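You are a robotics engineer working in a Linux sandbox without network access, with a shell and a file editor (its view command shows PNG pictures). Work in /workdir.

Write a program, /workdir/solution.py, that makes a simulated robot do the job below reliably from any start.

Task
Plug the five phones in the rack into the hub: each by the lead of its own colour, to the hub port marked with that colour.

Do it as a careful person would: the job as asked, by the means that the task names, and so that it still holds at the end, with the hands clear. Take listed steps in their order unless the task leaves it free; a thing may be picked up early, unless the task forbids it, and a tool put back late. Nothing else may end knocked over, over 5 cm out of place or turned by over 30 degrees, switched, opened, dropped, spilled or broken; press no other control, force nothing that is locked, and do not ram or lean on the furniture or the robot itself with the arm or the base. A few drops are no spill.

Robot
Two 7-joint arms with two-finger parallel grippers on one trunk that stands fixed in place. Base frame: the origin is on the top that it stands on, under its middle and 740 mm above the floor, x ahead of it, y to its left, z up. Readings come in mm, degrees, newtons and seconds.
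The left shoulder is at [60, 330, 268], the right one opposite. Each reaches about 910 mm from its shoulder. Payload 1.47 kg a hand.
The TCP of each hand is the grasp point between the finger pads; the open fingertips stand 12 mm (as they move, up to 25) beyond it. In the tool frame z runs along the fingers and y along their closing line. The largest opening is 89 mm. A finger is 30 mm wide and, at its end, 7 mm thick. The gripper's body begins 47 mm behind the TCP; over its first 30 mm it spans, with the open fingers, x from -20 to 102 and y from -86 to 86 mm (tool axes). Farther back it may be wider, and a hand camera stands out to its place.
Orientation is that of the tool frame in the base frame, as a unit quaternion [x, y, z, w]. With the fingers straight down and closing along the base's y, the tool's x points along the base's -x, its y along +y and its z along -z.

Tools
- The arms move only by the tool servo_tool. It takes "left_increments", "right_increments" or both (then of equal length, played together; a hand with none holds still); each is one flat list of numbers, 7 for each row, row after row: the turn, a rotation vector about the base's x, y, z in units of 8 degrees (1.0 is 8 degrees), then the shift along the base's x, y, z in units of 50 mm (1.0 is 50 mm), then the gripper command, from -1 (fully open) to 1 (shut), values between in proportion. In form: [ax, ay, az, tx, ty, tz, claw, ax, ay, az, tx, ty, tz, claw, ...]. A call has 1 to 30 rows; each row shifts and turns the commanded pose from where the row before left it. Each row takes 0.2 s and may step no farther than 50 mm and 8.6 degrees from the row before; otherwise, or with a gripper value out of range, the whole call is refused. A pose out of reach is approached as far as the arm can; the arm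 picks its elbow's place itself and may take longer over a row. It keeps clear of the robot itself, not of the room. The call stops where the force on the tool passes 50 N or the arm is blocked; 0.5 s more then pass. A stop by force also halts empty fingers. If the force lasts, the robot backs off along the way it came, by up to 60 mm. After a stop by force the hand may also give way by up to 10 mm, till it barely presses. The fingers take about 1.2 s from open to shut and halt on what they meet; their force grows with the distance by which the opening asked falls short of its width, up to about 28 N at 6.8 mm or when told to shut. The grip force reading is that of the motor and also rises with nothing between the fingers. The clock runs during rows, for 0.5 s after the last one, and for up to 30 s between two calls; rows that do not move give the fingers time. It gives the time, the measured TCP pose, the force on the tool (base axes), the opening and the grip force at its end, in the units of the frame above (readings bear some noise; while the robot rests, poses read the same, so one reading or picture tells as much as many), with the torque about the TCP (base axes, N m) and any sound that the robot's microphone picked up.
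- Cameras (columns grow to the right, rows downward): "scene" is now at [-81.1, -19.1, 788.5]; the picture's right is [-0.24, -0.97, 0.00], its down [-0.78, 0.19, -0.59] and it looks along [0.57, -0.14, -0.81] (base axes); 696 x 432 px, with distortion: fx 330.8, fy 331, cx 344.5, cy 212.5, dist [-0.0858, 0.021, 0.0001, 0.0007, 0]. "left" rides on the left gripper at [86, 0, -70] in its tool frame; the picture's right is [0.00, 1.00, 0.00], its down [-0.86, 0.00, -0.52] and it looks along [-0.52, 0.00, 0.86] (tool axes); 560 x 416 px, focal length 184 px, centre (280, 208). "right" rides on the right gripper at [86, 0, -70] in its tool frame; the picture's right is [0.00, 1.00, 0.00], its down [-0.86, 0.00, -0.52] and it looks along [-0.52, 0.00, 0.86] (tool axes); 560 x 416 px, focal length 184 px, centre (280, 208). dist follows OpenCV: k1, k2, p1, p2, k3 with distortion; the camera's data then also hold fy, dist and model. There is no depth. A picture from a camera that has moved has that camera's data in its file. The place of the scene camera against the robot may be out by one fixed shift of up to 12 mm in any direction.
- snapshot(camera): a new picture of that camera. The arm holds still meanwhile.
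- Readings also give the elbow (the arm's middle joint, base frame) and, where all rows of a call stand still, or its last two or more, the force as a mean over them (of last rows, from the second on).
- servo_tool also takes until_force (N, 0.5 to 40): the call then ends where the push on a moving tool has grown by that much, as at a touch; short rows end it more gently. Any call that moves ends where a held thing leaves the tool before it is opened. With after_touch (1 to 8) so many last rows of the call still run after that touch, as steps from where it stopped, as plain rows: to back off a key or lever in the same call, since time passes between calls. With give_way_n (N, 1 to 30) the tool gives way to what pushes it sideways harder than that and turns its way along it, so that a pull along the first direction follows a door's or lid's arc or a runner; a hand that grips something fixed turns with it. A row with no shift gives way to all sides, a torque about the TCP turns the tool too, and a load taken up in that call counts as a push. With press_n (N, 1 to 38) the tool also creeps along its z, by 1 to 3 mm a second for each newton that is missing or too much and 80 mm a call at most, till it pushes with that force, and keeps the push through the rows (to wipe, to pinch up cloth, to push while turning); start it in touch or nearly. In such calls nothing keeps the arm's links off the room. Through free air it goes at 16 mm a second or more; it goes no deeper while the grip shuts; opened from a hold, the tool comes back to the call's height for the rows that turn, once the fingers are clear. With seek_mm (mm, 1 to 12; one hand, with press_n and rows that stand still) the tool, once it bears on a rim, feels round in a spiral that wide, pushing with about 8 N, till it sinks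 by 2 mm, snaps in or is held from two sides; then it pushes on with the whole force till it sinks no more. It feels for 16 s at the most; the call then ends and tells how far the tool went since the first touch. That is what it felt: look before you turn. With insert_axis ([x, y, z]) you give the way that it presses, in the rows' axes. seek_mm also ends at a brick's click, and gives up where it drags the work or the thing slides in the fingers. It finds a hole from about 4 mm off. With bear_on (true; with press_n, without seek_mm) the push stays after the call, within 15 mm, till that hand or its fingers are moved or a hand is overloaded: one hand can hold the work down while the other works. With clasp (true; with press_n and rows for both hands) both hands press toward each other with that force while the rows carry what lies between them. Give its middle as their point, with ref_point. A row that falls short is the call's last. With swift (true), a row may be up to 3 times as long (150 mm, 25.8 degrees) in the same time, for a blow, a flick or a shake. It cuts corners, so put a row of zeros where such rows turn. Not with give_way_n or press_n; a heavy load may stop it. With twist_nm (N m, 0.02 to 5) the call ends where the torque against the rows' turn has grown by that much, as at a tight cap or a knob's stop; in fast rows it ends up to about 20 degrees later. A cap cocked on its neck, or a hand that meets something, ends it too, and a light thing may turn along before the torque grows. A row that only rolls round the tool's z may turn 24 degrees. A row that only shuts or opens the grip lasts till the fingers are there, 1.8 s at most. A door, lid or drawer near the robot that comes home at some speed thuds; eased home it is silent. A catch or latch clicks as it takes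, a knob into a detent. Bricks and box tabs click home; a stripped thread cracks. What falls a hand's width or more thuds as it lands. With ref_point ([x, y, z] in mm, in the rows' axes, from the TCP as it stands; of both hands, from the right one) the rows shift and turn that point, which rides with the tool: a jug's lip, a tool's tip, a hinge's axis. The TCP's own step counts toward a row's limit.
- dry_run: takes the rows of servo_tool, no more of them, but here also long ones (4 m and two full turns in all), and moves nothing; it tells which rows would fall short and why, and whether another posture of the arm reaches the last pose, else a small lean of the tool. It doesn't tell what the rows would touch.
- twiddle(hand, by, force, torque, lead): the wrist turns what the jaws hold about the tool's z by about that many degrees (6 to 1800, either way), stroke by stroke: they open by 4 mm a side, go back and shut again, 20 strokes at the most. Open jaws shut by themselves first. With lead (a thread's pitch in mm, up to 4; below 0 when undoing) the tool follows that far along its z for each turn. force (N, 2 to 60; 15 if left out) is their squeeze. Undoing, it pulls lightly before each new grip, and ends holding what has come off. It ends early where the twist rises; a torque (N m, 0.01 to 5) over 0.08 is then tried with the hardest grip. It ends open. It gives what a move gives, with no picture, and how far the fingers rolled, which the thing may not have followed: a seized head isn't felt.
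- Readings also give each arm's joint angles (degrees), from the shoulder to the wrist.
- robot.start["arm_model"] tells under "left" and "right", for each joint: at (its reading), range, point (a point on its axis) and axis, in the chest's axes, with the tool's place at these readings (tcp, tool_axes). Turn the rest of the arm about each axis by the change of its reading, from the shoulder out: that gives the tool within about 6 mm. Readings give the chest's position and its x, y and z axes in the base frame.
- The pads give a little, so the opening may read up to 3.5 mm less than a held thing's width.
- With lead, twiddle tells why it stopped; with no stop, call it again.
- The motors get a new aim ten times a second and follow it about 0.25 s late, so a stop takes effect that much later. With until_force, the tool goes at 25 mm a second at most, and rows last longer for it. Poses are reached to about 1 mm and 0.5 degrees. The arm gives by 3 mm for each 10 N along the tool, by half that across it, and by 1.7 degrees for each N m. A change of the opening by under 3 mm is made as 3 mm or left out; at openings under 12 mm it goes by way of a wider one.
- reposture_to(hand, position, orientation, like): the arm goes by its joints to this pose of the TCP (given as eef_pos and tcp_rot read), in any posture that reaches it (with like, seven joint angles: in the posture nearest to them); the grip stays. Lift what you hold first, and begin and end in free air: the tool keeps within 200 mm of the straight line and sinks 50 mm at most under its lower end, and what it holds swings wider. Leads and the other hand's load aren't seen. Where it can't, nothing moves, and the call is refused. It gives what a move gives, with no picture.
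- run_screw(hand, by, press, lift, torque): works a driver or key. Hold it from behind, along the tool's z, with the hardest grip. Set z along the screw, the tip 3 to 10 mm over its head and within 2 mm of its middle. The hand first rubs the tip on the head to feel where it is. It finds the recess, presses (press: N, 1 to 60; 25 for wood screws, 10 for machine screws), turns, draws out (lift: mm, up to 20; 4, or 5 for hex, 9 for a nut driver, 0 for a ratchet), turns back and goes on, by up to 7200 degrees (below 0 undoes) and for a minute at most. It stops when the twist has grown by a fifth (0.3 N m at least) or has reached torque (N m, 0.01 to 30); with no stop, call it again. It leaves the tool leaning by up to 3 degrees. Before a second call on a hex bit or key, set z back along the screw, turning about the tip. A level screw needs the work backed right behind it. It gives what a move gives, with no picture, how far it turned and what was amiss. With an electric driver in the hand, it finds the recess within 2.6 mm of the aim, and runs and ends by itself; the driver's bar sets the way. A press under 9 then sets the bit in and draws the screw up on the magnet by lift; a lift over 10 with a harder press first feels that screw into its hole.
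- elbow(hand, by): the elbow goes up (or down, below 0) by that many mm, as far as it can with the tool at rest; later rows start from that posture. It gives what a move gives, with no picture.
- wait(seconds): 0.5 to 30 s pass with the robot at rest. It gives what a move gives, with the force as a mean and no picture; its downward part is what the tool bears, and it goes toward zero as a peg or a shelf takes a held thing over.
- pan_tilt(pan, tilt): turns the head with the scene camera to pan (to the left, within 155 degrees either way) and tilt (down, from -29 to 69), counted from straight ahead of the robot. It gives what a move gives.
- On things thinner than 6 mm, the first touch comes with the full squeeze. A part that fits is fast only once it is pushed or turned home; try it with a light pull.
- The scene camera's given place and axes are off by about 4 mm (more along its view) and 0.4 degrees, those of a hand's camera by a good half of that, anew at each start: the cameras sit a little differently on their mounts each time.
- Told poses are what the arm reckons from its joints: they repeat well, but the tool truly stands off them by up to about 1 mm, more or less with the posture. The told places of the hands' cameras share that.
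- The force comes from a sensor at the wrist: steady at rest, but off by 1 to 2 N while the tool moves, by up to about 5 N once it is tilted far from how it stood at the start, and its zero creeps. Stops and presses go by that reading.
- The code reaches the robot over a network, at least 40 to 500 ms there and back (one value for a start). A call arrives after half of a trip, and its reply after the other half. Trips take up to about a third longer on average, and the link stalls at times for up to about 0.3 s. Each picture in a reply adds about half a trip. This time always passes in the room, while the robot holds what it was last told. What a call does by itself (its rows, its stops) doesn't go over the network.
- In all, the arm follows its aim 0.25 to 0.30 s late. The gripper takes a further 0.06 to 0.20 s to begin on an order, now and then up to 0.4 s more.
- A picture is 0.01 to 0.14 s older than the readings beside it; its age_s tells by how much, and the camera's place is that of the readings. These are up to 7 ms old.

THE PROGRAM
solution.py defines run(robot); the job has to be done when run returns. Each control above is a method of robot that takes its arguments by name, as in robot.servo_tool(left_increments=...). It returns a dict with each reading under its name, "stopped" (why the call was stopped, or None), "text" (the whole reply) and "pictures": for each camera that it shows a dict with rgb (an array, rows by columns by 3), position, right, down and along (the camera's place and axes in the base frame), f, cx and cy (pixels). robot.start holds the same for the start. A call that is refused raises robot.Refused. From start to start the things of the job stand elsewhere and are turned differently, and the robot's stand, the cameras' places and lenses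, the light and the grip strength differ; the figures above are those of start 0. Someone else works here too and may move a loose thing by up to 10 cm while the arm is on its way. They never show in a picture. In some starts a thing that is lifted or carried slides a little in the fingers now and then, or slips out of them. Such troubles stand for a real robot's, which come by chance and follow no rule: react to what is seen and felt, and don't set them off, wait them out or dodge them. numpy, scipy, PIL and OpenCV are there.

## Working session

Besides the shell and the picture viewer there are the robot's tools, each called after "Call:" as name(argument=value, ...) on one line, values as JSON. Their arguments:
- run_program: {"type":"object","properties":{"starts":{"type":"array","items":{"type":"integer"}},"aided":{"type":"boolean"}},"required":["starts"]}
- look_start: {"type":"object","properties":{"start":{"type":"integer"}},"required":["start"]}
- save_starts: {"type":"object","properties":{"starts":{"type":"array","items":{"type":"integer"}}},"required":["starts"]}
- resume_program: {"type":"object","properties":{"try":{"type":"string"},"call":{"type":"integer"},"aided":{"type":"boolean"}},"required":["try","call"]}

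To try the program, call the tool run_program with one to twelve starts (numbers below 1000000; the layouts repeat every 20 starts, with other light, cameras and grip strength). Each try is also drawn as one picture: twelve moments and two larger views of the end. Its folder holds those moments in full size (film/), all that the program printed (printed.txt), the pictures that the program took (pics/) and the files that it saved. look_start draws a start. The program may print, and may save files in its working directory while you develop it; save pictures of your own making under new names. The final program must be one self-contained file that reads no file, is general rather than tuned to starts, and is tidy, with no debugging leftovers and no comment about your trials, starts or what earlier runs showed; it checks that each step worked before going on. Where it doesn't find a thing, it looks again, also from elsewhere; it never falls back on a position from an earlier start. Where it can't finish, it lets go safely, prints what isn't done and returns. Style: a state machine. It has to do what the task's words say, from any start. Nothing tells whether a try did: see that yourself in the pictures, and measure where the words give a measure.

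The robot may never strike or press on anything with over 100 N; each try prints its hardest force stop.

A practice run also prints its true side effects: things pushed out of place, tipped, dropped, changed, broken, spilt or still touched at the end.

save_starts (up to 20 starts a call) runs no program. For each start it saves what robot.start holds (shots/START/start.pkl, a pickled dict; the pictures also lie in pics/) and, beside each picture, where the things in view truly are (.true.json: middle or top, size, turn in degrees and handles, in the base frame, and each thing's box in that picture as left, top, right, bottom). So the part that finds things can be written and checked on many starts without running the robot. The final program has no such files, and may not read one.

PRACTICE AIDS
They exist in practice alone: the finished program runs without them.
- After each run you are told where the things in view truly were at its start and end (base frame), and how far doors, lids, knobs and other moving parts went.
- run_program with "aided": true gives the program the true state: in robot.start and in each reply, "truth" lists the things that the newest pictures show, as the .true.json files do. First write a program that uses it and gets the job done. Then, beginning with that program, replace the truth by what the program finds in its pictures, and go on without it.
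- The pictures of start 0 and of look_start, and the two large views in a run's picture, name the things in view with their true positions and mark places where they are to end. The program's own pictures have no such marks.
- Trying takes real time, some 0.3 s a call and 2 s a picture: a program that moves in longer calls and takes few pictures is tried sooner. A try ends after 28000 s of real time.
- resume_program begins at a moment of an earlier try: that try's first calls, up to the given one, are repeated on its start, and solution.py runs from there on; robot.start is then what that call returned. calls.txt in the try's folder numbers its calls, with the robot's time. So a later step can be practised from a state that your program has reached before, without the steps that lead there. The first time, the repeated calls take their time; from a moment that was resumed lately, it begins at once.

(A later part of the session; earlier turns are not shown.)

```bash
cd /workdir && cat dev/hooks.py; wc -l runs/012_start3/log.txt; ls runs/012_start3 runs/012_start3/pics | head -40
```

```text
# ======================= dev hooks =======================
import time as _time, traceback as _tb, pickle as _pk
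np.set_printoptions(precision=1, suppress=True, linewidth=250)
class _Spy:
    def __init__(s, robot):
        s.r = robot; s.start = robot.start; s.Refused = robot.Refused; s.T = {t['name']: t for t in robot.start.get('truth', [])}; s.t = 0; s.n = 0; s.fresh = {}
    def __getattr__(s, k):
        f = getattr(s.r, k)
        def g(**kw):
            r = f(**kw); s.n += 1; s.t = r.get('t', s.t)
            if r.get('truth') and k == 'snapshot':
                s.fresh = {t['name']: t for t in r['truth']}; s.T.update(s.fresh)
            if r.get('stopped') and 'as was asked' not in r['stopped']: LOG('  STOP', r['stopped'][:200])
            if r.get('heard') and r['heard'] != 'snap': LOG('  HEARD', r['heard'])
            return r
        return g
_LOG = []; _S = None; _REC = []
def LOG(*a):
    _LOG.append(f'[{_S.n} {_S.t:.0f}s] ' + ' '.join(str(x) for x in a)); open('log.txt', 'a').write(_LOG[-1] + '\n')
def _true(colour, kind):
    t = _S.fresh.get(f'{colour} {kind.name} plug')
    if not t: return None
    R = turned(t['yaw'] - 90, 90 - t['tilt']); return Pose(np.array(t['centre']) + R[:, 0] * kind.tip / 2, R)
def _ps(p): return 'None' if p is None else f'{p.pos} {angles_of(p.rot).round().astype(int)}'
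def _wrap(cls, name, after=None, before=None):
    f = getattr(cls, name)
    def g(self, *a, **k):
        if before: before(self, *a)
        r = f(self, *a, **k)
        if after: after(self, r, *a)
        return r
    setattr(cls, name, g)
for _st in State:
    if _st is not State.DONE and _st is not State.CHOOSE:
        _wrap(Task, _st.name.lower(), before=lambda s, _st=_st: LOG(_st.name, s.job.colour + ' ' + s.job.kind.name if s.job else '', s.arm.name[0], s.arm.pos, s.arm.joints.round().astype(int)))
def _seen(s, r):
    t = _true(s.job.colour, s.plug.kind); LOG('   plug', s.plug.kind.name, _ps(s.plug.pose), f'{s.plug.misfit:.2f}', 'true', _ps(t), 'other', s.other_end)
_wrap(Task, 'find', _seen); _wrap(Task, 'inspect', _seen)
_wrap(Task, 'calibrate', lambda s, r, arm, rough: LOG('   rack', _ps(r.pose), f'{r.pose.yaw:.2f}', arm.lens.pos, _S.T.get('flashing hub', {}).get('centre')))
_wrap(Task, 'map_leads', lambda s, r, f: LOG('   leads', len(s.lead_places), [j.colour for j in s.jobs[::2]]))
_wrap(Task, 'update_rack', lambda s, r, *a: LOG('   rack', r, s.rack.pose.pos[:2], f'{s.rack.pose.yaw:.2f}'))
_wrap(Task, 'grip', lambda s, r: LOG('   held', _ps(s.held.pose), s.arm.opening, s.good_grip, 'z', s.arm.pos[2]))
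def _hold(s, r):
    t = _true(s.job.colour, s.held.kind); LOG('   inhand', _ps(r[1].pose), f'{r[1].misfit:.2f}', 'true', _ps(t and s.arm.hand.relative(t)), s.arm.opening)
_wrap(Task, 'look_at_hold', _hold)
_wrap(Task, 'landing', lambda s, r, j: LOG('   landing', s.rack.pose.to_local(r[0]), r[1]))
_fp = fit_plug
def fit_plug(*a, **k):
    global _LAST
    _LAST = _fp(*a, **k); return _LAST
_wrap(Task, 'is_seated', lambda s, r, j, p: LOG('   seated?', j.colour, j.kind.name, r, s.home_of(j).to_local(_LAST.pose.pos), f'{_LAST.misfit:.2f}', 'true', (t := _true(j.colour, j.kind)) and s.home_of(j).to_local(t.pos)))
_ms = measure_socket
def measure_socket(p, rack, c):
    r = _ms(p, rack, c); LOG('   socket', r, [_ms(p, rack, k) for k in rack.phones if k != c]); return r
_pr = Insertion.probe
def _probe(s, spot, lim):
    tr = []; sh = s.arm.shift
    def shift(*a, **k):
        f0 = s.arm.force; sh(*a, **k)
        if k.get('step') == 2.1:
            if not tr: tr.append(f0)
            tr.append(np.r_[s.place(), (s.arm.force - tr[0]) @ s.axes])
    s.arm.shift = shift
    try: r = None; r = _pr(s, spot, lim); return r
    finally:
        del s.arm.shift; tr = tr[1:]; c = [x for x in tr if x[3] > 2.5] or tr
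        if c: LOG('   probe', spot[1:], r, 'touch', c[0][:3], 'end', c[-1][:3], 'F', ' '.join(f'{x[0]:.1f}:{x[3]:.0f}' for x in tr))
        s.arm.probes = getattr(s.arm, 'probes', 0) + 1
Insertion.probe = _probe
def run(robot):
    global _S
    _S = _Spy(robot); task = Task(_S)
    try: task.run()
    except Exception: print(_tb.format_exc())
    print('calls', _S.n, 'probes', getattr(task.left, 'probes', 0) + getattr(task.right, 'probes', 0))
283 runs/012_start3/log.txt
runs/012_start3:
calls.txt
film
film.png
log.txt
pics
printed.txt
solution.py

runs/012_start3/pics:
000_left.json
000_left.png
000_right.json
000_right.png
000_scene.json
000_scene.png
003_left.json
003_left.png
005_left.json
005_left.png
009_left.json
009_left.png
013_left.json
013_left.png
017_right.json
017_right.png
019_right.json
019_right.png
023_right.json
023_right.png
027_right.json
027_right.png
030_right.json
030_right.png
032_right.json
032_right.png
034_right.json
034_right.png
038_right.json
038_right.png
```

View /workdir/start0/pics/000_scene.png

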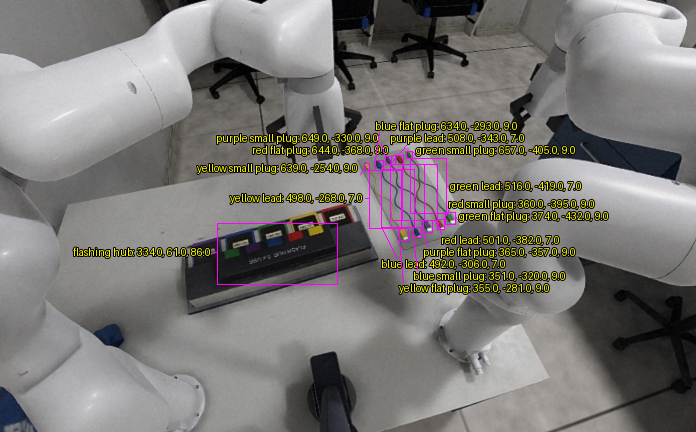

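```bash
cd /workdir && cut -c1-260 runs/012_start3/log.txt | head -60
```

```text
[0 0s] SURVEY  l [461.7 -22.4 334.6] [  33   12    9   86   -2   83 -138]
[10 20s]    rack [386.1  57.    0. ] [-2  0  0] -1.94 [88.8  1.1 70.4] [386.0, 57.0, 86.0]
[21 42s]    rack [386.   57.8   0. ] [-2  0  0] -2.09 [84.7  2.6 74.2] [386.0, 57.0, 86.0]
[23 47s]    leads 10 ['blue', 'purple', 'green', 'yellow', 'red']
[23 47s] FIND blue flat r [ 475.6 -356.5  341.1] [ -6 -12   2 111   0  81  -4]
[27 52s]    plug flat [ 627.8 -319.5    6.7] [-180    0    5] 0.06 true [ 626. -318.    9.] [-180    0    0] other [ 348.5 -321.3    6.2]
[27 52s] INSPECT blue flat r [ 467.9 -248.6  309.2] [ -1 -12  11 116   2  76   9]
[34 67s]    plug flat [ 627.2 -318.2    8.9] [-179    2   -1] 0.06 true [ 626. -318.    9.] [-180    0    0] other [ 348.5 -321.3    6.2]
[34 67s] GRIP blue flat r [ 620.8 -318.5   53.8] [ -22   33   26  105  -19   46 -167]
[41 76s]    inhand [-10.1  -0.4 -23.1] [1 0 0] 0.17 true [ -6.9   0.7 -20.6] [0 0 0] 16.0
[41 76s]    held [ -7.9   0.  -20.7] [0 2 0] 16.0 True z 50.6
[41 76s] CARRY blue flat r [ 619.  -318.4   50.6] [ -22   33   26  106  -20   45 -167]
[41 76s]    landing [196.5 177.3   0. ] 49.907552431761324
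[45 93s] AIM blue flat r [476.2  54.8 164.3] [ 22  24  24  99 -10  60  52]
[46 93s]    rack True [386.   57.9] -2.26
[48 96s]    inhand [ -6.3   0.2 -18.8] [ 0  3 -1] 0.11 true [ -6.3   0.2 -20.8] [0 0 0] 16.0
[48 96s] PUSH blue flat r [469.7  54.2 107.6] [ 23  27  23 103 -12  53  53]
[63 112s]    probe [0. 0.] True touch [-2.4  0.2 -0.3] end [-9.8 -0.1  0.3] F 0.1:-0 -1.5:2 -2.4:4 -3.7:6 -4.0:8 -4.6:10 -5.1:11 -5.3:13 -6.9:13 -9.8:11
[63 112s] RELEASE blue flat r [440.8  55.8 108.4] [ 24  24  24 107 -11  52  54]
[67 118s]    seated? blue flat False [ 1.3 -0.   6.2] 0.05 true [ 0.5 -0.2 -0.2]
[67 118s] RECOVER blue flat r [371.   59.1 170.1] [ 25  10  27 116  -6  55  58]
[68 119s] FIND blue flat r [371.1  59.  169.9] [ 25  10  27 116  -6  55  58]
[72 124s]    plug flat [434.   55.2  89.5] [-4 -6 12] 0.07 true [433.   55.8  87.8] [-2 -2  0] other [610.2 213.    4. ]
[72 124s] INSPECT blue flat r [472.8 122.4 310.4] [ 32  31  24  63 -12  88  54]
[78 132s]    plug flat [433.1  55.6  89.5] [-2 -1 -3] 0.07 true [433.   55.8  87.8] [-2 -2  0] other [610.2 213.    4. ]
[78 132s] GRIP blue flat r [438.7  56.4 169.8] [ 25  18  23 106  -8  58  54]
[83 141s] RECOVER blue flat r [438.   55.3 114.4] [ 26  22  22 110 -11  50  55]
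[84 142s] PUT_DOWN blue flat r [441.9  54.9 113.7] [ 26  23  22 108 -10  52  54]
[85 146s]   HEARD pop
[85 146s] RECOVER blue flat r [505.  100.1 379. ] [ 34  23  20  67 -20  82  55]
[86 148s]   HEARD thud, thud
[86 148s] FIND blue flat r [505.  100.1 379.4] [ 34  23  20  67 -20  82  55]
[90 150s]    plug flat [656.5  25.5   0.2] [124 -11  80] 0.10 true [466.5 135.3  64.8] [60 -2  0] other None
[90 150s] INSPECT blue flat r [472.4 123.8 310.9] [ 34  32  22  62 -11  89  53]
[97 162s]    plug small [653.4  26.8   8.4] [124   2  87] 0.11 true [652.2  20.8   6.1] [-142    1    0] other None
[97 162s] GRIP blue flat r [649.6  30.8  53.2] [ 15  61  32  59 -30  67 -80]
[101 169s]    held [ -9.1   0.  -16.9] [0 2 0] 7.6 False z 25.3
[101 169s] PUT_DOWN blue flat r [648.6  34.5  25.3] [ 16  64  31  59 -30  65 -80]
[103 177s] RECOVER blue flat r [ 495.5 -357.3  370.3] [-26 -32  17 133  18  49 -17]
[104 178s]   HEARD thud, thud
[104 178s] FIND blue flat r [ 495.4 -357.5  370.1] [-26 -32  17 133  18  49 -17]
[108 182s]    plug small [ 406.7 -348.7   11.5] [-100   -2    0] 0.09 true [ 407.2 -340.6   12.8] [86 14  0] other [ 571.5 -340.1   17. ]
[108 182s] INSPECT blue flat r [ 475.2 -287.3  309.8] [-25 -14  27 116   6  76   0]
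[115 193s]    plug small [ 406.5 -346.8   12.4] [-91  15 -10] 0.06 true [ 407.2 -340.6   12.8] [86 14  0] other [ 571.5 -340.1   17. ]
[115 193s] GRIP blue flat r [ 406.4 -352.    57.4] [-40  -4  37 154   6  30  83]
[119 200s]    held [ -9.2  -0.  -21.5] [ 0 15  0] 12.8 False z 33.9
[119 200s] PUT_DOWN blue flat r [ 406.5 -356.    33.9] [-41   2  36 154  -2  25  88]
[126 221s] FIND purple flat r [ 355.8 -357.2  170.2] [-12 -31   7 155   4  56  -8]
[130 225s]    plug small [ 638.8 -357.    10.2] [-178    2    3] 0.06 true [ 638.5 -357.1    9. ] [-179    0    0] other None
[130 225s] INSPECT purple flat r [ 481.7 -286.5  310. ] [ -9 -11  13 115   3  76   4]
[137 238s]    plug small [ 639.5 -356.6    7.9] [-178    0   -4] 0.06 true [ 638.5 -357.1    9. ] [-179    0    0] other None
[137 238s] GRIP purple flat r [ 633.8 -357.6   52.5] [  9  33 -13 102  10  46 170]
[141 244s]    held [ -9.   0. -22.] [0 0 0] 12.8 False z 31.0
[141 244s] PUT_DOWN purple flat r [ 630.5 -356.5   31. ] [  8  35 -12 104  11  43 168]
[148 268s] FIND purple flat r [ 355.3 -356.7  170.2] [ 20 -34 -24 155 -16  57   8]
[152 271s]    plug flat [ 613.8 -352.8   20.2] [-173   15  -20] 0.11 true [ 615.  -353.3    9. ] [-177    0    0] other [ 346.2 -348.3   20.5]
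[152 271s] INSPECT purple flat r [ 477.2 -285.8  309.8] [ 29 -12 -21 115  -5  76  10]
[159 284s]    plug flat [ 614.5 -353.3   12.2] [-174   -9  -42] 0.15 true [ 615.  -353.3    9. ] [-177    0    0] other [ 346.2 -348.3   20.5]
[159 284s] GRIP purple flat r [ 608.6 -354.5   58.5] [ 28  32 -33 108  24  46 155]
[163 295s]    held [ -7.2   0.  -25.8] [ 0 -9  0] 24.8 False z 35.7
```

```bash
cd /workdir && cut -c1-230 runs/012_start3/log.txt | sed -n 90,283p
```

```text
[240 410s]    held [ -7.5   0.  -20.9] [0 3 0] 16.0 True z 51.0
[240 410s] CARRY green flat r [ 369.7 -433.7   51. ] [ -6  -6 -13 158  -3  28 -17]
[240 410s]    landing [196.5 -73.3   0. ] -54.26234269307093
[244 427s] AIM green flat r [479.9 158.6 162.8] [ 26  43  36  73 -25  72  65]
[245 427s]    rack False [386.   57.9] -2.26
[245 427s] RECOVER green flat r [479.9 158.6 162.8] [ 26  43  36  73 -25  72  65]
[246 429s] PUT_DOWN green flat r [491.8 157.5 162.3] [ 26  45  35  70 -25  73  64]
[253 450s] FIND green flat r [ 354.8 -357.   170. ] [-21 -32  15 155  10  56 -14]
[257 453s]    plug small [ 347.2 -359.5   24.5] [ 9 11 -1] 0.16 true [ 612.5 -344.1    9. ] [-179    0    0] other [ 612.5 -344.6   14.5]
[257 453s] INSPECT green flat r [ 476.8 -286.9  309.7] [-18 -13  22 116   5  76   2]
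[264 463s]    plug flat [ 342.7 -358.5   20.6] [ 7 22 -2] 0.09 true [ 344.6 -358.5   22.9] [ 6 22  0] other [ 612.5 -344.6   14.5]
[264 463s] GRIP green flat r [ 349.5 -357.6   64.9] [-20 -16  16 164   9  31 -18]
[271 472s]    inhand [-10.    0.5 -18.5] [ 0 26 -3] 0.11 true [ -4.7  -0.9 -16.2] [-3 24  0] 16.8
[271 472s]    held [ -8.1   0.  -18.3] [ 0 22  0] 16.8 True z 59.2
[271 472s] CARRY green flat r [ 350.2 -357.3   59.2] [-20 -15  16 164   8  30 -18]
[271 472s]    landing [196.5 -73.3   0. ] -54.26234269307093
[275 490s] AIM green flat r [486.5 157.7 157.1] [48 39  2 73 -1 68 52]
[276 490s]    rack False [386.   57.9] -2.26
[276 490s] RECOVER green flat r [486.5 157.7 157.1] [48 39  2 73 -1 68 52]
[277 492s] PUT_DOWN green flat r [498.5 157.2 156.9] [47 41  1 70 -1 69 51]
[284 514s] FIND green flat r [ 355.2 -356.8  170.6] [ 16 -33 -21 155 -13  57   6]
[288 517s]    plug small [ 344.7 -368.9   21.7] [-16  17  14] 0.14 true [ 597.5 -329.2    9. ] [-177    0    0] other [ 598.1 -329.4   15.8]
[288 517s] INSPECT green flat r [ 476.9 -288.1  309. ] [ 23 -12 -16 116  -4  76   9]
[295 526s]    plug flat [ 340.5 -367.2   19.6] [-12  32  32] 0.12 true [ 341.2 -366.5   19.7] [ 7 33  0] other [ 598.1 -329.4   15.8]
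[295 526s] GRIP green flat r [ 346.1 -368.3   64.6] [ 15 -18 -26 165 -15  32  15]
[300 534s]    held [ -7.1  -0.  -19.5] [ 0 32  0] 18.0 False z 39.1
[300 534s] PUT_DOWN green flat r [ 347.5 -368.2   39.1] [ 17 -11 -28 165 -11  25  12]
[307 554s] FIND green flat r [ 355.4 -357.4  170. ] [ 17 -33 -22 155 -14  57   6]
[311 558s]    plug small [ 595.6 -328.    15.7] [-180   -8   -1] 0.05 true [ 595.5 -327.1    9. ] [-179    0    0] other [ 349.8 -368.2   28.1]
[311 558s] INSPECT green flat r [ 476.3 -287.8  309.7] [ 24 -12 -16 116  -4  76   9]
[319 579s]    plug small [ 595.9 -327.5    8.6] [-180   -5    1] 0.08 true [ 595.5 -327.1    9. ] [-179    0    0] other [ 349.8 -368.2   28.1]
[319 579s] GRIP green flat r [ 592.  -327.    53.7] [ -29   29   31  113  -22   43 -164]
[326 588s] RECOVER green flat r [ 584.5 -325.8   38.8] [ -28   30   30  115  -23   41 -164]
[328 592s] FIND green flat r [ 584.2 -326.2  170. ] [ -34   17   37  110  -12   57 -172]
[332 599s]    plug small [ 350.6 -367.9   29.2] [-14  17  23] 0.17 true [ 595.5 -327.     9. ] [-180    0    0] other [ 596.  -328.2   16.4]
[332 599s] INSPECT green flat r [ 476.4 -288.1  310.7] [-35 -15  36 116   9  77  -2]
[339 608s]    plug flat [ 341.7 -366.6   20.5] [-13  33  39] 0.12 true [ 342.  -365.1   20.9] [13 35  0] other [ 596.  -328.2   16.4]
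[339 608s] GRIP green flat r [ 347.7 -367.3   65.5] [-37 -19  34 164  19  33  -8]
[343 616s]    held [ -8.2   0.  -18.4] [ 0 33  0] 18.0 False z 38.9
[343 616s] PUT_DOWN green flat r [ 349.6 -368.8   38.9] [-40 -11  36 165  15  25  -6]
[350 635s] FIND green flat r [ 355.7 -357.   169.5] [-30 -34  24 155  15  57 -18]
[354 639s]    plug small [ 581.1 -332.3   13. ] [176  -3  -3] 0.05 true [ 580.5 -331.8    9. ] [176   0   0] other None
[354 639s] INSPECT green flat r [ 477.4 -286.9  309.5] [-30 -14  32 116   7  76   0]
[361 651s]    plug small [ 581.6 -331.8    9.1] [177   2  -2] 0.06 true [ 580.5 -331.8    9. ] [176   0   0] other None
[361 651s] GRIP green flat r [ 575.3 -331.6   53.6] [ -32   27   33  117  -22   42 -161]
[365 658s]    held [ -8.6  -0.  -21.2] [0 1 0] 12.4 False z 30.4
[365 658s] PUT_DOWN green flat r [ 573.  -331.7   30.4] [ -31   30   31  118  -24   39 -160]
[372 681s] FIND yellow flat r [ 355.8 -356.8  169.7] [-51 -42  44 154  31  63 -31]
[377 687s]    plug flat [ 359.4 -282.5   11.3] [ 2  5 -2] 0.06 true [ 359.  -281.9    9. ] [1 0 0] other [ 635.  -280.4   14.4]
[377 687s] INSPECT yellow flat r [ 477.6 -210.8  310.1] [ 10  -9   5 113   1  76  15]
[384 697s]    plug flat [ 358.1 -281.5    9.3] [ 1  0 -3] 0.05 true [ 359.  -281.9    9. ] [1 0 0] other [ 635.  -280.4   14.4]
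[384 697s] GRIP yellow flat r [ 364.  -280.9   54.4] [  7 -10   2 161   1  29   8]
[390 705s]    inhand [ -5.7   0.4 -18.7] [0 2 0] 0.12 true [ -6.9  -0.  -20.8] [0 0 0] 16.0
[390 705s]    held [ -7.8   0.  -21. ] [0 0 0] 16.0 True z 50.8
[390 705s] CARRY yellow flat r [ 364.9 -281.9   50.8] [  7  -9   2 162   2  28   6]
[390 705s]    landing [ 225.2 -254.6    0. ] -44.26234269307093
[394 719s] AIM yellow flat r [470.5 -49.6 163.5] [  5  11  31 117  -7  54  42]
[395 719s]    rack True [385.2  64.5] -1.42
[397 721s]    inhand [ -2.3   0.2 -15.3] [0 0 0] 0.14 true [ -6.4  -0.2 -22.1] [-1  0  0] 16.0
[397 721s] PUSH yellow flat r [466.3 -42.1 109.1] [  7  16  29 120 -11  46  45]
[407 733s]    probe [0. 0.] False touch [ 3.1  0.1 -0.5] end [ 2.2 -0.4  0.5] F 3.1:6 2.7:9 2.5:11 2.4:13 2.2:17
[418 745s]    probe [0.  0.8] False touch [ 2.8 -0.6  1.3] end [ 2.1 -1.2  2.8] F 2.9:2 2.8:5 2.6:8 2.6:11 2.4:13 2.1:17
[431 758s]    probe [0.8 0.5] False touch [2.5 0.7 1.1] end [ 1.3 -0.2  2.7] F 2.8:0 2.5:4 2.3:8 2.2:9 2.0:12 1.7:16 1.5:17 1.3:21
[445 773s]    probe [-0.8 -0.5] False touch [ 2.4 -1.3 -0.6] end [ 1.  -2.2  1.1] F 2.6:1 2.4:5 2.3:7 2.2:9 2.1:13 1.9:15 1.8:16 1.1:21 1.0:22
[458 787s]    probe [ 0.8 -0.8] False touch [ 1.8  0.3 -0.3] end [ 0.4 -0.9  1.8] F 2.0:1 1.8:4 1.9:6 1.8:9 1.5:12 1.3:14 1.1:17 1.0:20 0.7:23 0.4:26
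[475 805s]    probe [ 0.2 -1.8] False touch [ 1.5  0.5 -0.6] end [-0.1 -0.6  1.5] F 2.4:-0 1.6:2 1.5:6 1.4:7 1.2:10 1.1:13 1.0:14 0.7:19 0.5:21 0.3:23 0.1:27 -0.1:30
[489 820s]    probe [ 0. -2.] False touch [ 1.  -0.6 -1.6] end [-0.7 -1.8  0.6] F 2.2:0 1.1:2 1.0:6 0.9:8 0.8:11 0.5:14 0.3:16 0.2:19 -0.2:23 -0.3:24 -0.5:27 -0.7:30
[507 840s]    probe [ 1.8 -0.5] False touch [ 0.2  2.  -0.5] end [-2.   0.4  2.3] F 1.8:0 0.2:2 0.2:5 0.2:8 0.1:10 -0.1:14 -0.2:15 -0.4:18 -0.9:22 -1.1:25 -1.3:26 -1.5:29 -2.0:31
[526 860s]    probe [0.2 2. ] False touch [-1.   0.4  2.2] end [-3.1 -1.4  5.1] F 1.3:-0 -0.8:0 -0.9:2 -1.0:6 -1.0:8 -1.4:11 -1.5:14 -1.7:16 -1.9:19 -2.1:22 -2.3:24 -2.6:26 -2.9:30 -3.1:32
[542 878s]    probe [ 0.8 -2.2] False touch [-1.1  0.8 -2.4] end [-3.4 -0.8  0.1] F 2.3:1 0.2:0 -1.3:2 -1.1:5 -1.3:8 -1.7:11 -1.8:13 -2.0:16 -2.1:19 -2.4:22 -2.6:24 -2.8:26 -3.1:30 -3.4:33
[561 898s]    probe [-1.2  0.8] None touch [-2.6 -2.8  1.2] end [-4.4 -3.8  3.1] F 1.9:0 0.2:0 -1.7:0 -2.4:2 -2.6:6 -2.7:8 -2.9:11 -3.2:15 -3.3:16 -3.5:19 -3.7:23 -3.8:23 -4.1:27 -4.4:30
[561 898s] RECOVER yellow flat r [451.7 -42.7 106.1] [  7  14  30 123 -10  45  45]
[562 900s] PUT_DOWN yellow flat r [464.6 -43.6 106. ] [  7  16  30 121 -11  46  45]
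[569 920s] FIND yellow flat r [ 355.3 -357.   169.7] [-11 -31   5 156   3  56  -8]
[573 924s]    plug flat [ 351.7 -355.1   23.5] [11 14 -5] 0.08 true [ 350.7 -353.6   24.5] [ 5 18  0] other [ 624.7 -348.9   15.1]
[573 924s] INSPECT yellow flat r [ 476.9 -287.6  310.1] [ -7 -12  12 116   2  76   4]
[580 934s]    plug flat [ 349.9 -354.    24.5] [  9  17 -11] 0.06 true [ 350.7 -353.6   24.5] [ 5 18  0] other [ 624.7 -348.9   15.1]
[580 934s] GRIP yellow flat r [ 356.2 -352.7   70.1] [ -8 -16   5 163   2  33 -15]
[584 941s]    held [ -8.7   0.  -23. ] [ 0 17  0] 17.2 False z 47.6
[584 941s] PUT_DOWN yellow flat r [ 358.5 -353.4   47.6] [ -8 -10   4 164   2  26 -15]
[591 960s] FIND yellow flat r [ 355.1 -356.8  169.7] [ -9 -31   4 156   2  56  -7]
[595 964s]    plug flat [ 351.5 -357.1   26.8] [12 13 -8] 0.10 true [ 349.6 -355.8   26. ] [ 2 24  0] other [ 621.2 -358.5   15.2]
[595 964s] INSPECT yellow flat r [ 477.3 -285.9  309.9] [ -5 -12  10 116   2  76   4]
[602 973s]    plug flat [ 349.1 -355.8   26. ] [  8  24 -14] 0.07 true [ 349.6 -355.8   26. ] [ 2 24  0] other [ 621.2 -358.5   15.2]
[602 973s] GRIP yellow flat r [ 354.6 -355.    71.3] [ -6 -16   2 163   1  33 -13]
[609 983s]    inhand [ -7.2   0.5 -15.3] [ -1  26 -11] 0.12 true [ -5.2   0.  -14. ] [-6 27  0] 17.2
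[609 983s]    held [ -7.4   0.  -14. ] [ 0 23  0] 17.2 True z 60.3
[609 983s] CARRY yellow flat r [ 355.6 -355.2   60.3] [ -6 -14   1 164   1  30 -13]
[609 983s]    landing [ 219.9 -260.3    0. ] -45.42413239292228
[613 997s] AIM yellow flat r [476.4 -41.2 152.8] [-11  18  50 114 -16  55  48]
[614 997s]    rack True [376.4  64.6] -3.34
[616 999s]    inhand [ -3.7   0.2 -11.5] [ -1  24 -12] 0.14 true [ -5.   -1.8 -14.5] [-1 27  0] 17.2
[616 999s] PUSH yellow flat r [459.4 -43.2  97.7] [ -8  36  46 101 -11  72  44]
[634 1020s]    probe [0. 0.] None touch [ 7.8 -1.3  1.4] end [-16.    1.8  -4. ] F 7.8:7 7.6:9 7.4:11 2.6:7 2.5:10 2.3:13 2.2:14 1.4:16 -0.4:16 -2.3:16 -15.2:-3 -15.8:-1 -16.0:3
[634 1020s] RECOVER yellow flat r [426.3 -37.5  88. ] [ -9  34  48 108 -10  68  46]
[635 1021s] PUT_DOWN yellow flat r [437.4 -37.5  85.2] [ -8  36  47 105 -11  68  46]
[642 1042s] FIND yellow flat r [ 355.4 -357.1  170.3] [-26 -33  20 155  13  57 -16]
[646 1046s]    plug flat [ 354.1 -358.3   24.1] [ 9 19  0] 0.10 true [ 354.1 -357.9   27.8] [ 1 34  0] other [ 622.4 -344.3   10.9]
[646 1046s] INSPECT yellow flat r [ 476.9 -288.1  309.5] [-27 -13  29 116   7  76   0]
[653 1056s]    plug flat [ 353.4 -357.5   27.9] [ 2 33 -1] 0.08 true [ 354.1 -357.9   27.8] [ 1 34  0] other [ 622.4 -344.3   10.9]
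[653 1056s] GRIP yellow flat r [ 359.2 -356.5   72. ] [-27 -16  25 162  12  34 -15]
[659 1065s]    held [ -7.7  -0.  -14. ] [ 0 33  0] 16.4 False z 42.0
[659 1065s] PUT_DOWN yellow flat r [ 361.  -356.4   42. ] [-28  -9  25 163  10  25 -14]
[666 1085s] FIND yellow flat r [ 355.8 -357.   170.4] [-27 -33  21 155  13  57 -16]
[670 1088s]    plug small [ 349.4 -363.3   26.9] [-17  26   5] 0.10 true [ 615.9 -357.7   14.6] [174  28   0] other [ 616.6 -359.5   17.3]
[670 1088s] INSPECT yellow flat r [ 476.9 -286.6  309.1] [-27 -14  29 116   7  76   0]
[677 1097s]    plug flat [ 348.7 -361.    26.2] [-13  33  23] 0.10 true [ 350.1 -359.9   26.9] [ 1 35  0] other [ 616.6 -359.5   17.3]
[677 1097s] GRIP yellow flat r [ 354.5 -361.7   70.2] [-31 -18  28 163  14  33  -3]
[684 1108s]    held [ -7.6  -0.  -14.9] [ 0 33  0] 17.6 False z 41.1
[684 1108s] PUT_DOWN yellow flat r [ 356.4 -361.8   41.1] [-32 -10  28 163  11  26  -1]
[691 1128s] FIND yellow flat r [ 356.6 -357.9  170.1] [-26 -32  20 155  13  57 -16]
[695 1132s]    plug small [ 355.7 -366.6   36.8] [-14  31  13] 0.15 true [ 593.5 -325.3    9. ] [-175    0    0] other [ 593.6 -325.1   12.7]
[695 1132s] INSPECT yellow flat r [ 475.7 -287.3  308.9] [-26 -14  29 116   6  76   0]
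[702 1142s]    plug flat [ 345.6 -365.8   23.2] [-15  45  36] 0.20 true [ 346.2 -364.2   23.7] [14 48  0] other [ 593.6 -325.1   12.7]
[702 1142s] GRIP yellow flat r [ 351.5 -367.    68.1] [-31 -18  26 164  15  33  -1]
[707 1150s]    held [ -8.2   0.  -23.8] [ 0 45  0] 18.0 False z 47.0
[707 1150s] PUT_DOWN yellow flat r [ 353.4 -368.1   47. ] [-32 -12  28 164  11  27   0]
[714 1169s] FIND red flat r [ 355.1 -356.5  169.8] [-23 -32  18 155  11  56 -15]
[718 1173s]    plug flat [ 630.6 -394.9    6.1] [-180    2    1] 0.04 true [ 629. -395.    9.] [-180    0    0] other [ 350.3 -397.     5.1]
[718 1173s] INSPECT red flat r [ 469.8 -324.2  309.5] [-23 -15  21 118   6  76  -4]
[725 1186s]    plug flat [ 629.5 -394.3    9.4] [-178    2   -3] 0.06 true [ 629. -395.    9.] [-180    0    0] other [ 350.3 -397.     5.1]
[725 1186s] GRIP red flat r [ 624.2 -394.4   55. ] [  1  32  -8 104   6  45 168]
[730 1193s] RECOVER red flat r [ 622.3 -394.6   38.1] [  1  33  -8 105   7  43 168]
[732 1197s] FIND red flat r [ 621.9 -394.3  169.8] [  3  22 -11  99   5  60 169]
[736 1204s]    plug flat [ 629.3 -394.8   12.4] [-179   -3    2] 0.04 true [ 629.  -394.1    9. ] [-179    0    0] other [ 352.8 -396.6   10. ]
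[736 1204s] INSPECT red flat r [ 470.3 -324.1  310.9] [  3 -14  -2 118  -1  76   1]
[743 1217s]    plug flat [ 629.3 -394.3    9.8] [-179    3    1] 0.06 true [ 629.  -394.1    9. ] [-179    0    0] other [ 352.8 -396.6   10. ]
[743 1217s] GRIP red flat r [ 623.5 -394.3   54.3] [  6  32 -14 104  10  45 166]
[749 1225s]    inhand [ -8.2  -0.5 -22. ] [2 3 0] 0.16 true [ -6.1  -0.  -21. ] [0 0 0] 16.0
[749 1225s]    held [ -6.9  -0.  -20.5] [0 3 0] 16.0 True z 51.0
[749 1225s] CARRY red flat r [ 621.9 -394.3   51. ] [  6  32 -14 105  11  45 165]
[749 1225s]    landing [ 196.5 -229.3    0. ] -55.341838326443344
[753 1241s] AIM red flat r [462.9   8.  163.9] [ 19  15  23 110  -7  56  48]
[754 1241s]    rack True [364.2  61.6] -5.30
[756 1243s]    inhand [ -5.4   0.  -18.1] [0 0 0] 0.16 true [ -6.5   0.1 -21.5] [-1  0  0] 16.0
[756 1243s] PUSH red flat r [443.4   1.8 107.9] [ 19  18  22 116  -7  50  50]
[765 1254s]    probe [0. 0.] False touch [ 6.7 -0.9  1.6] end [ 5.9 -0.9  1.8] F 6.7:7 6.5:8 6.3:11 5.9:14
[774 1263s]    probe [ 0.  -0.2] False touch [ 7.   0.5 -1.8] end [ 6.6  0.1 -1.7] F 7.0:7 6.9:8 6.9:9 6.6:13
[787 1277s]    probe [0. 0.] False touch [6.4 0.1 1.2] end [ 5.5 -0.9  2.4] F 6.6:1 6.4:4 6.3:7 6.2:11 6.0:12 5.9:15 5.7:17 5.5:19
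[797 1288s]    probe [ 0.  -0.2] False touch [ 6.2 -0.3 -0.3] end [ 5.4 -0.9  1.2] F 6.4:1 6.2:4 6.2:5 6.0:8 5.9:11 5.8:15 5.8:16 5.4:19
[811 1303s]    probe [ 0.8 -0.2] False touch [ 6.2  0.7 -0.3] end [ 5.2 -0.1 -1.6] F 6.7:-0 6.2:3 5.9:6 5.8:8 5.6:11 5.6:13 4.7:16 4.9:18 5.2:21
[826 1319s]    probe [-1.  -0.8] False touch [ 5.5 -1.7 -1.5] end [ 4.8 -2.8 -0.6] F 5.7:0 5.5:4 5.4:6 5.3:8 5.2:11 5.2:13 5.2:16 5.0:19 5.0:20 4.8:24
[842 1336s]    probe [-1.  -0.2] False touch [ 5.4 -0.6 -0.8] end [ 4.6 -1.6  0.2] F 5.9:-0 5.4:3 5.3:6 5.2:8 5.2:10 5.1:13 5.0:16 4.9:18 4.9:20 4.7:24 4.6:26
[856 1351s]    probe [1.2 0.8] False touch [ 5.2  1.5 -0.1] end [4.4 0.5 0.7] F 6.6:-0 5.4:1 5.2:5 5.2:8 5.2:9 5.0:13 5.0:14 4.8:17 4.8:20 4.7:22 4.5:25 4.4:27
[871 1367s]    probe [-1.5  0.2] False touch [ 5.  -1.6 -0.3] end [ 3.9 -3.1  1.3] F 6.7:0 5.2:1 5.0:5 5.1:7 5.0:10 5.0:12 4.9:15 4.8:17 4.7:20 4.3:23 4.2:25 4.1:27 3.9:30
[889 1387s]    probe [1.  1.5] False touch [4.7 1.4 1.2] end [3.7 0.3 2.3] F 6.3:0 4.8:1 4.7:4 4.5:7 4.5:8 4.4:11 4.2:15 4.2:17 4.0:20 3.9:22 3.8:24 3.7:28 3.7:31
[904 1403s]    probe [-0.5 -2.2] False touch [ 4.6 -1.  -1.9] end [ 3.5 -1.9 -1.1] F 5.3:0 4.8:1 4.6:4 4.6:7 4.5:10 4.4:13 4.3:16 4.2:17 4.0:20 3.8:24 3.8:25 3.6:28 3.5:30
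[922 1423s]    probe [0.5 2.5] False touch [4.3 0.2 2.4] end [ 3.4 -0.5  4. ] F 6.0:-0 4.4:0 4.3:4 4.2:7 4.0:10 4.0:11 3.9:14 3.8:17 3.7:21 3.7:22 3.6:24 3.5:27 3.4:30
[940 1442s]    probe [ 1.5 -1.8] False touch [ 4.   1.7 -2.1] end [ 3.   1.1 -1.2] F 5.8:-0 4.2:1 4.0:4 4.0:7 4.0:10 3.9:13 3.9:14 3.8:17 3.6:21 3.6:23 3.2:25 3.1:28 3.0:30
[959 1462s]    probe [-0.2  0.5] False touch [3.6 0.2 0.5] end [ 2.5 -0.8  1.8] F 5.7:-0 3.9:0 3.8:2 3.6:6 3.5:9 3.7:12 3.6:13 3.4:16 3.3:20 3.2:22 3.0:25 2.9:26 2.8:29 2.5:33
[959 1462s] RECOVER red flat r [430.4   5.  103. ] [ 21  17  21 118  -6  48  51]
[960 1464s] PUT_DOWN red flat r [443.1   3.9 103.1] [ 21  19  21 116  -6  49  50]
[967 1484s] FIND red flat r [ 355.8 -356.4  170.1] [  2 -31  -7 155  -4  56  -2]
[971 1487s]    plug flat [ 347.7 -356.5   27.3] [10 22 -1] 0.10 true [ 347.7 -355.8   27.7] [ 2 20  0] other [ 623.2 -351.3   21.1]
[971 1487s] INSPECT red flat r [ 475.7 -287.4  309.2] [  7 -12  -1 116   0  76   6]
[978 1496s]    plug flat [ 347.5 -356.1   28.4] [  7  21 -14] 0.08 true [ 347.7 -355.8   27.7] [ 2 20  0] other [ 623.2 -351.3   21.1]
[978 1496s] GRIP red flat r [ 353.7 -355.6   73.6] [  3 -17  -8 163  -5  34  -8]
[984 1505s]    inhand [ -8.6   0.5 -15.4] [-1 18 -6] 0.11 true [ -6.8  -0.7 -14.1] [-3 19  0] 16.8
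[984 1505s]    held [ -7.6  -0.  -14. ] [ 0 21  0] 16.8 True z 62.8
[984 1505s] CARRY red flat r [ 354.3 -355.2   62.8] [  3 -15  -9 164  -4  30  -9]
[984 1505s]    landing [ 196.5 -229.3    0. ] -57.29500979933712
[988 1519s] AIM red flat r [452.6   1.7 152.8] [  3  16  40 114 -13  54  55]
[989 1519s]    rack True [369.5  55.7] -5.25
[991 1522s]    inhand [ -6.2   0.3 -12.7] [-2 16 -6] 0.16 true [ -7.1  -0.1 -15.2] [ 0 19  0] 16.8
[991 1522s] PUSH red flat r [453.   -4.5  98.5] [  2  34  38 100  -6  68  46]
[1000 1533s]    probe [0. 0.] False touch [-2.3 -0.5 -0.5] end [-2.6 -1.1  0.2] F -0.1:-0 -2.0:0 -2.3:3 -2.3:5 -2.3:8 -2.6:11 -2.6:13
[1015 1548s]    probe [0.2 0.5] True touch [-2.8  0.2 -0.5] end [-11.    0.7  -0.2] F -2.6:1 -2.8:3 -3.0:7 -4.7:7 -5.0:9 -5.1:10 -5.2:13 -5.3:15 -5.6:18 -5.6:19 -8.1:19 -11.0:16
[1015 1548s] RELEASE red flat r [422.1  -0.1  97.6] [  2  30  39 106  -4  65  48]
[1019 1554s]    seated? red flat False [1.  0.9 7.1] 0.05 true [-0.2  0.9 -1.3]
[1019 1554s] RECOVER red flat r [352.4   5.9 170.4] [  5  -1  44 128   1  53  54]
[1020 1555s] FIND red flat r [352.6   5.9 170.4] [  5  -1  44 128   1  53  54]
[1024 1558s]    plug flat [411.8  -0.5  88.1] [ -8 -14  11] 0.07 true [411.    0.6  86.7] [-5 -3  0] other [ 554.8 -173.1    7.5]
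[1024 1558s] INSPECT red flat r [450.5  65.5 310. ] [ 13  20  41  83 -13  82  54]
[1028 1564s] RECOVER red flat r [369.1 -31.8 211.4] [  2  -8  41 127   7  60  47]
[1029 1565s] FIND red flat r [369.1 -31.4 211.3] [  2  -8  41 127   7  60  47]
[1033 1569s]    plug flat [412.   -0.6  88.9] [ -8 -13  12] 0.07 true [411.    0.6  86.7] [-5 -3  0] other [ 555.1 -174.2    6.5]
[1033 1569s] INSPECT red flat r [450.8  64.3 310.3] [ 12  19  42  84 -13  82  53]
[1037 1574s] RECOVER red flat r [369.8 -31.5 213.2] [  5  -8  37 126   6  60  47]
[1038 1575s] FIND red flat r [369.8 -31.2 213.1] [  5  -8  37 126   6  60  47]
[1042 1578s]    plug flat [412.4  -0.4  89.8] [-7 -4 12] 0.07 true [411.    0.6  86.7] [-5 -3  0] other [ 554.9 -173.5    5.9]
[1042 1578s] INSPECT red flat r [451.3  64.1 310.2] [ 12  20  42  83 -14  82  54]
[1046 1584s] RECOVER red flat r [370.5 -32.3 212.7] [  4  -8  38 127   6  60  46]
[1047 1586s] REVIEW  r [370.1 -33.3 211.6] [  4  -8  38 127   6  60  46]
[1049 1588s]    rack True [368.   57.1] -4.97
[1051 1590s]    rack True [368.6  56.4] -5.13
[1054 1596s]    rack True [369.   57.4] -5.20
[1054 1596s] REVIEW  l [419.5 181.8 190.1] [ 54 -15 -30 137  -9  57  25]
[1057 1602s]    rack True [366.5  57.6] -4.50
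[1059 1605s]    rack True [368.1  57. ] -5.14
[1062 1612s]    rack True [369.   57.1] -5.26
[1062 1612s] REVIEW  l [419.1 182.9 190. ] [ 54 -15 -30 137 -10  57  25]
[1065 1619s]    rack True [368.3  56.5] -5.18
[1067 1621s]    rack True [368.5  56.4] -5.20
[1070 1628s]    rack True [369.4  56.9] -5.16
```

```bash
cd /workdir && ls runs/012_start3/pics | grep png | tr '\n' ' ' | cut -c1-3000; cat dev/mont.py; cat dev/util.py; cat dev/last.sh; cat dev/build.sh; cat runs/012_start3/printed.txt | head -70; head -20 runs/012_start3/calls.txt | cut -c1-200
```

```text
000_left.png 000_right.png 000_scene.png 003_left.png 005_left.png 009_left.png 013_left.png 017_right.png 019_right.png 023_right.png 027_right.png 030_right.png 032_right.png 034_right.png 038_right.png 040_right.png 043_right.png 051_right.png 058_right.png 061_right.png 083_right.png 087_right.png 089_right.png 091_right.png 094_right.png 096_right.png 1031_right.png 1033_right.png 1036_right.png 1038_right.png 1040_right.png 1046_right.png 1051_right.png 1053_right.png 1082_right.png 1085_right.png 1087_right.png 1089_right.png 108_right.png 1091_right.png 1094_right.png 1096_right.png 1098_right.png 1100_right.png 1103_right.png 1105_right.png 1107_right.png 1109_right.png 110_right.png 1112_right.png 1114_right.png 1117_left.png 1120_right.png 1122_right.png 1125_left.png 1129_right.png 1131_right.png 1134_left.png 114_right.png 116_right.png 118_right.png 129_right.png 131_right.png 135_right.png 137_right.png 139_right.png 155_right.png 157_right.png 160_right.png 163_right.png 165_right.png 180_right.png 182_right.png 186_right.png 188_right.png 190_right.png 206_right.png 208_right.png 212_right.png 214_right.png 216_right.png 226_right.png 228_right.png 231_right.png 233_right.png 235_right.png 244_right.png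 246_right.png 249_right.png 251_right.png 253_right.png 262_right.png 264_right.png 267_right.png 269_right.png 271_right.png 278_right.png 283_right.png 295_right.png 297_right.png 300_right.png 302_right.png 304_right.png 311_right.png 317_right.png 328_right.png 330_right.png 333_right.png 335_right.png 337_right.png 352_right.png 354_right.png 358_right.png 360_right.png 363_right.png 375_right.png 377_right.png 380_right.png 382_right.png 384_right.png 398_right.png 400_right.png 403_right.png 405_right.png 407_right.png 422_right.png 424_right.png 427_right.png 429_right.png 431_right.png 438_right.png 443_right.png 445_right.png 624_right.png 626_right.png 629_right.png 631_right.png 633_right.png 647_right.png 649_right.png 652_right.png 654_right.png 656_right.png 663_right.png 668_right.png 670_right.png 699_right.png 701_right.png 704_right.png 706_right.png 708_right.png 724_right.png 726_right.png 729_right.png 731_right.png 733_right.png 750_right.png 752_right.png 755_right.png 757_right.png 759_right.png 773_right.png 775_right.png 778_right.png 780_right.png 783_right.png 792_right.png 794_right.png 797_right.png 799_right.png 801_right.png 807_right.png 812_right.png 814_right.png 
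import sys,cv2,numpy as np
out=sys.argv[1]; cols=int(sys.argv[2]); sc=float(sys.argv[3]); fs=sys.argv[4:]
ims=[cv2.imread(f) for f in fs]
h=max(i.shape[0] for i in ims); w=max(i.shape[1] for i in ims)
o=[]
for i,f in zip(ims,fs):
    c=np.zeros((h,w,3),np.uint8); c[:i.shape[0],:i.shape[1]]=i
    c=cv2.resize(c,None,fx=sc,fy=sc,interpolation=cv2.INTER_CUBIC if sc>1 else cv2.INTER_AREA)
    cv2.putText(c,f.split('/')[-1][:-4],(3,12),0,0.4,(0,255,255),1); o.append(c)
while len(o)%cols: o.append(np.zeros_like(o[0]))
cv2.imwrite(out,np.vstack([np.hstack(o[i:i+cols]) for i in range(0,len(o),cols)]))
import json,cv2,numpy as np,glob
from scipy.spatial.transform import Rotation as Rot
def load(path):
    if path.endswith('.png'): path=path[:-4]
    d=json.load(open(path+'.json'))
    for k in ('position','right','down','along'): d[k]=np.array(d[k],float)
    d['rgb']=cv2.imread(path+'.png')[:,:,::-1].copy()
    return d
def proj(c,P):
    P=np.asarray(P,float)-c['position']
    z=P@c['along']; x=P@c['right']/z; y=P@c['down']/z
    if 'dist' in c:
        k1,k2,p1,p2,k3=c['dist']; r=x*x+y*y; g=1+k1*r+k2*r*r+k3*r**3
        x,y=x*g+2*p1*x*y+p2*(r+2*x*x),y*g+p1*(r+2*y*y)+2*p2*x*y
    return np.stack([c['cx']+c['f']*x,c['cy']+c.get('fy',c['f'])*y],-1)
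def ray(c,uv):
    uv=np.asarray(uv,float)
    return c['along']+((uv[...,0]-c['cx'])/c['f'])[...,None]*c['right']+((uv[...,1]-c['cy'])/c['f'])[...,None]*c['down']
def rect(c,o,eu,ev,ur,vr,s=4,grid=10,gamma=1.0):
    u=np.arange(ur[0],ur[1],1/s); v=np.arange(vr[0],vr[1],1/s)
    P=np.asarray(o,float)+u[None,:,None]*np.asarray(eu,float)+v[:,None,None]*np.asarray(ev,float)
    uv=(proj(c,P)-0.5).astype(np.float32)
    im=cv2.remap(c['rgb'],uv[...,0],uv[...,1],cv2.INTER_CUBIC)[:,:,::-1].copy()
    im=(255*(im/255.)**gamma).astype(np.uint8)
    if grid:
        for k in range(int(np.ceil(ur[0]/grid))*grid,int(ur[1]),grid):
            x=int((k-ur[0])*s); cv2.line(im,(x,0),(x,6),(0,255,255),1)
            if k%(2*grid)==0: cv2.putText(im,str(k),(x-8,16),0,0.33,(0,255,255),1)
        for k in range(int(np.ceil(vr[0]/grid))*grid,int(vr[1]),grid):
            y=int((k-vr[0])*s); cv2.line(im,(0,y),(6,y),(0,255,255),1); cv2.putText(im,str(k),(8,y+3),0,0.33,(0,255,255),1)
    return im
#!/bin/bash
ls -d /workdir/runs/* | tail -1
#!/bin/bash
cd /workdir; cat dev/src/*.py > dev/sol.py
if [ "$1" = dev ]; then cat dev/sol.py dev/hooks.py $2 > solution.py; elif [ "$1" = final ]; then cp dev/sol.py solution.py; fi
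Setback in RELEASE: the plug did not stay in
Setback in GRIP: the right arm was held up
Setback in PUT_DOWN: the right arm was held up
Setback in PUT_DOWN: the plug slipped out of the fingers
Setback in PUT_DOWN: the plug slipped out of the fingers
Setback in GRIP: the fingers missed the plug
Setback in GRIP: the fingers missed the plug
Setback in AIM: the hub is not in sight
Setback in AIM: the hub is not in sight
Setback in GRIP: the fingers missed the plug
Setback in PUSH: the plug went in without clicking home
Setback in PUSH: the plug went in without clicking home
Setback in GRIP: the fingers missed the plug
Setback in PUSH: the socket was not found by touch
Setback in RELEASE: the plug did not stay in
Setback in INSPECT: the red plug is not where it was seen
Setback in INSPECT: the red plug is not where it was seen
Setback in INSPECT: the red plug is not where it was seen
Not plugged in: the blue lead to the hub; the blue lead to its phone; the purple lead to the hub; the purple lead to its phone; the green lead to the hub; the green lead to its phone; the yellow lead to the hub; the yellow lead to its phone; the red lead to the hub; the red lead to its phone
calls 1071 probes 29
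1 6.4 s servo_tool
2 6.7 s snapshot
3 10.5 s servo_tool
4 10.8 s snapshot
5 14.3 s servo_tool
6 15.3 s servo_tool
7 15.6 s snapshot
8 16.8 s servo_tool
9 19.5 s servo_tool
10 19.8 s snapshot
11 23.5 s servo_tool
12 28.9 s servo_tool
13 29.2 s snapshot
14 33.1 s servo_tool
15 33.3 s snapshot
16 36.9 s servo_tool
17 37.9 s servo_tool
18 38.1 s snapshot
19 39.3 s servo_tool
20 42.1 s servo_tool
```

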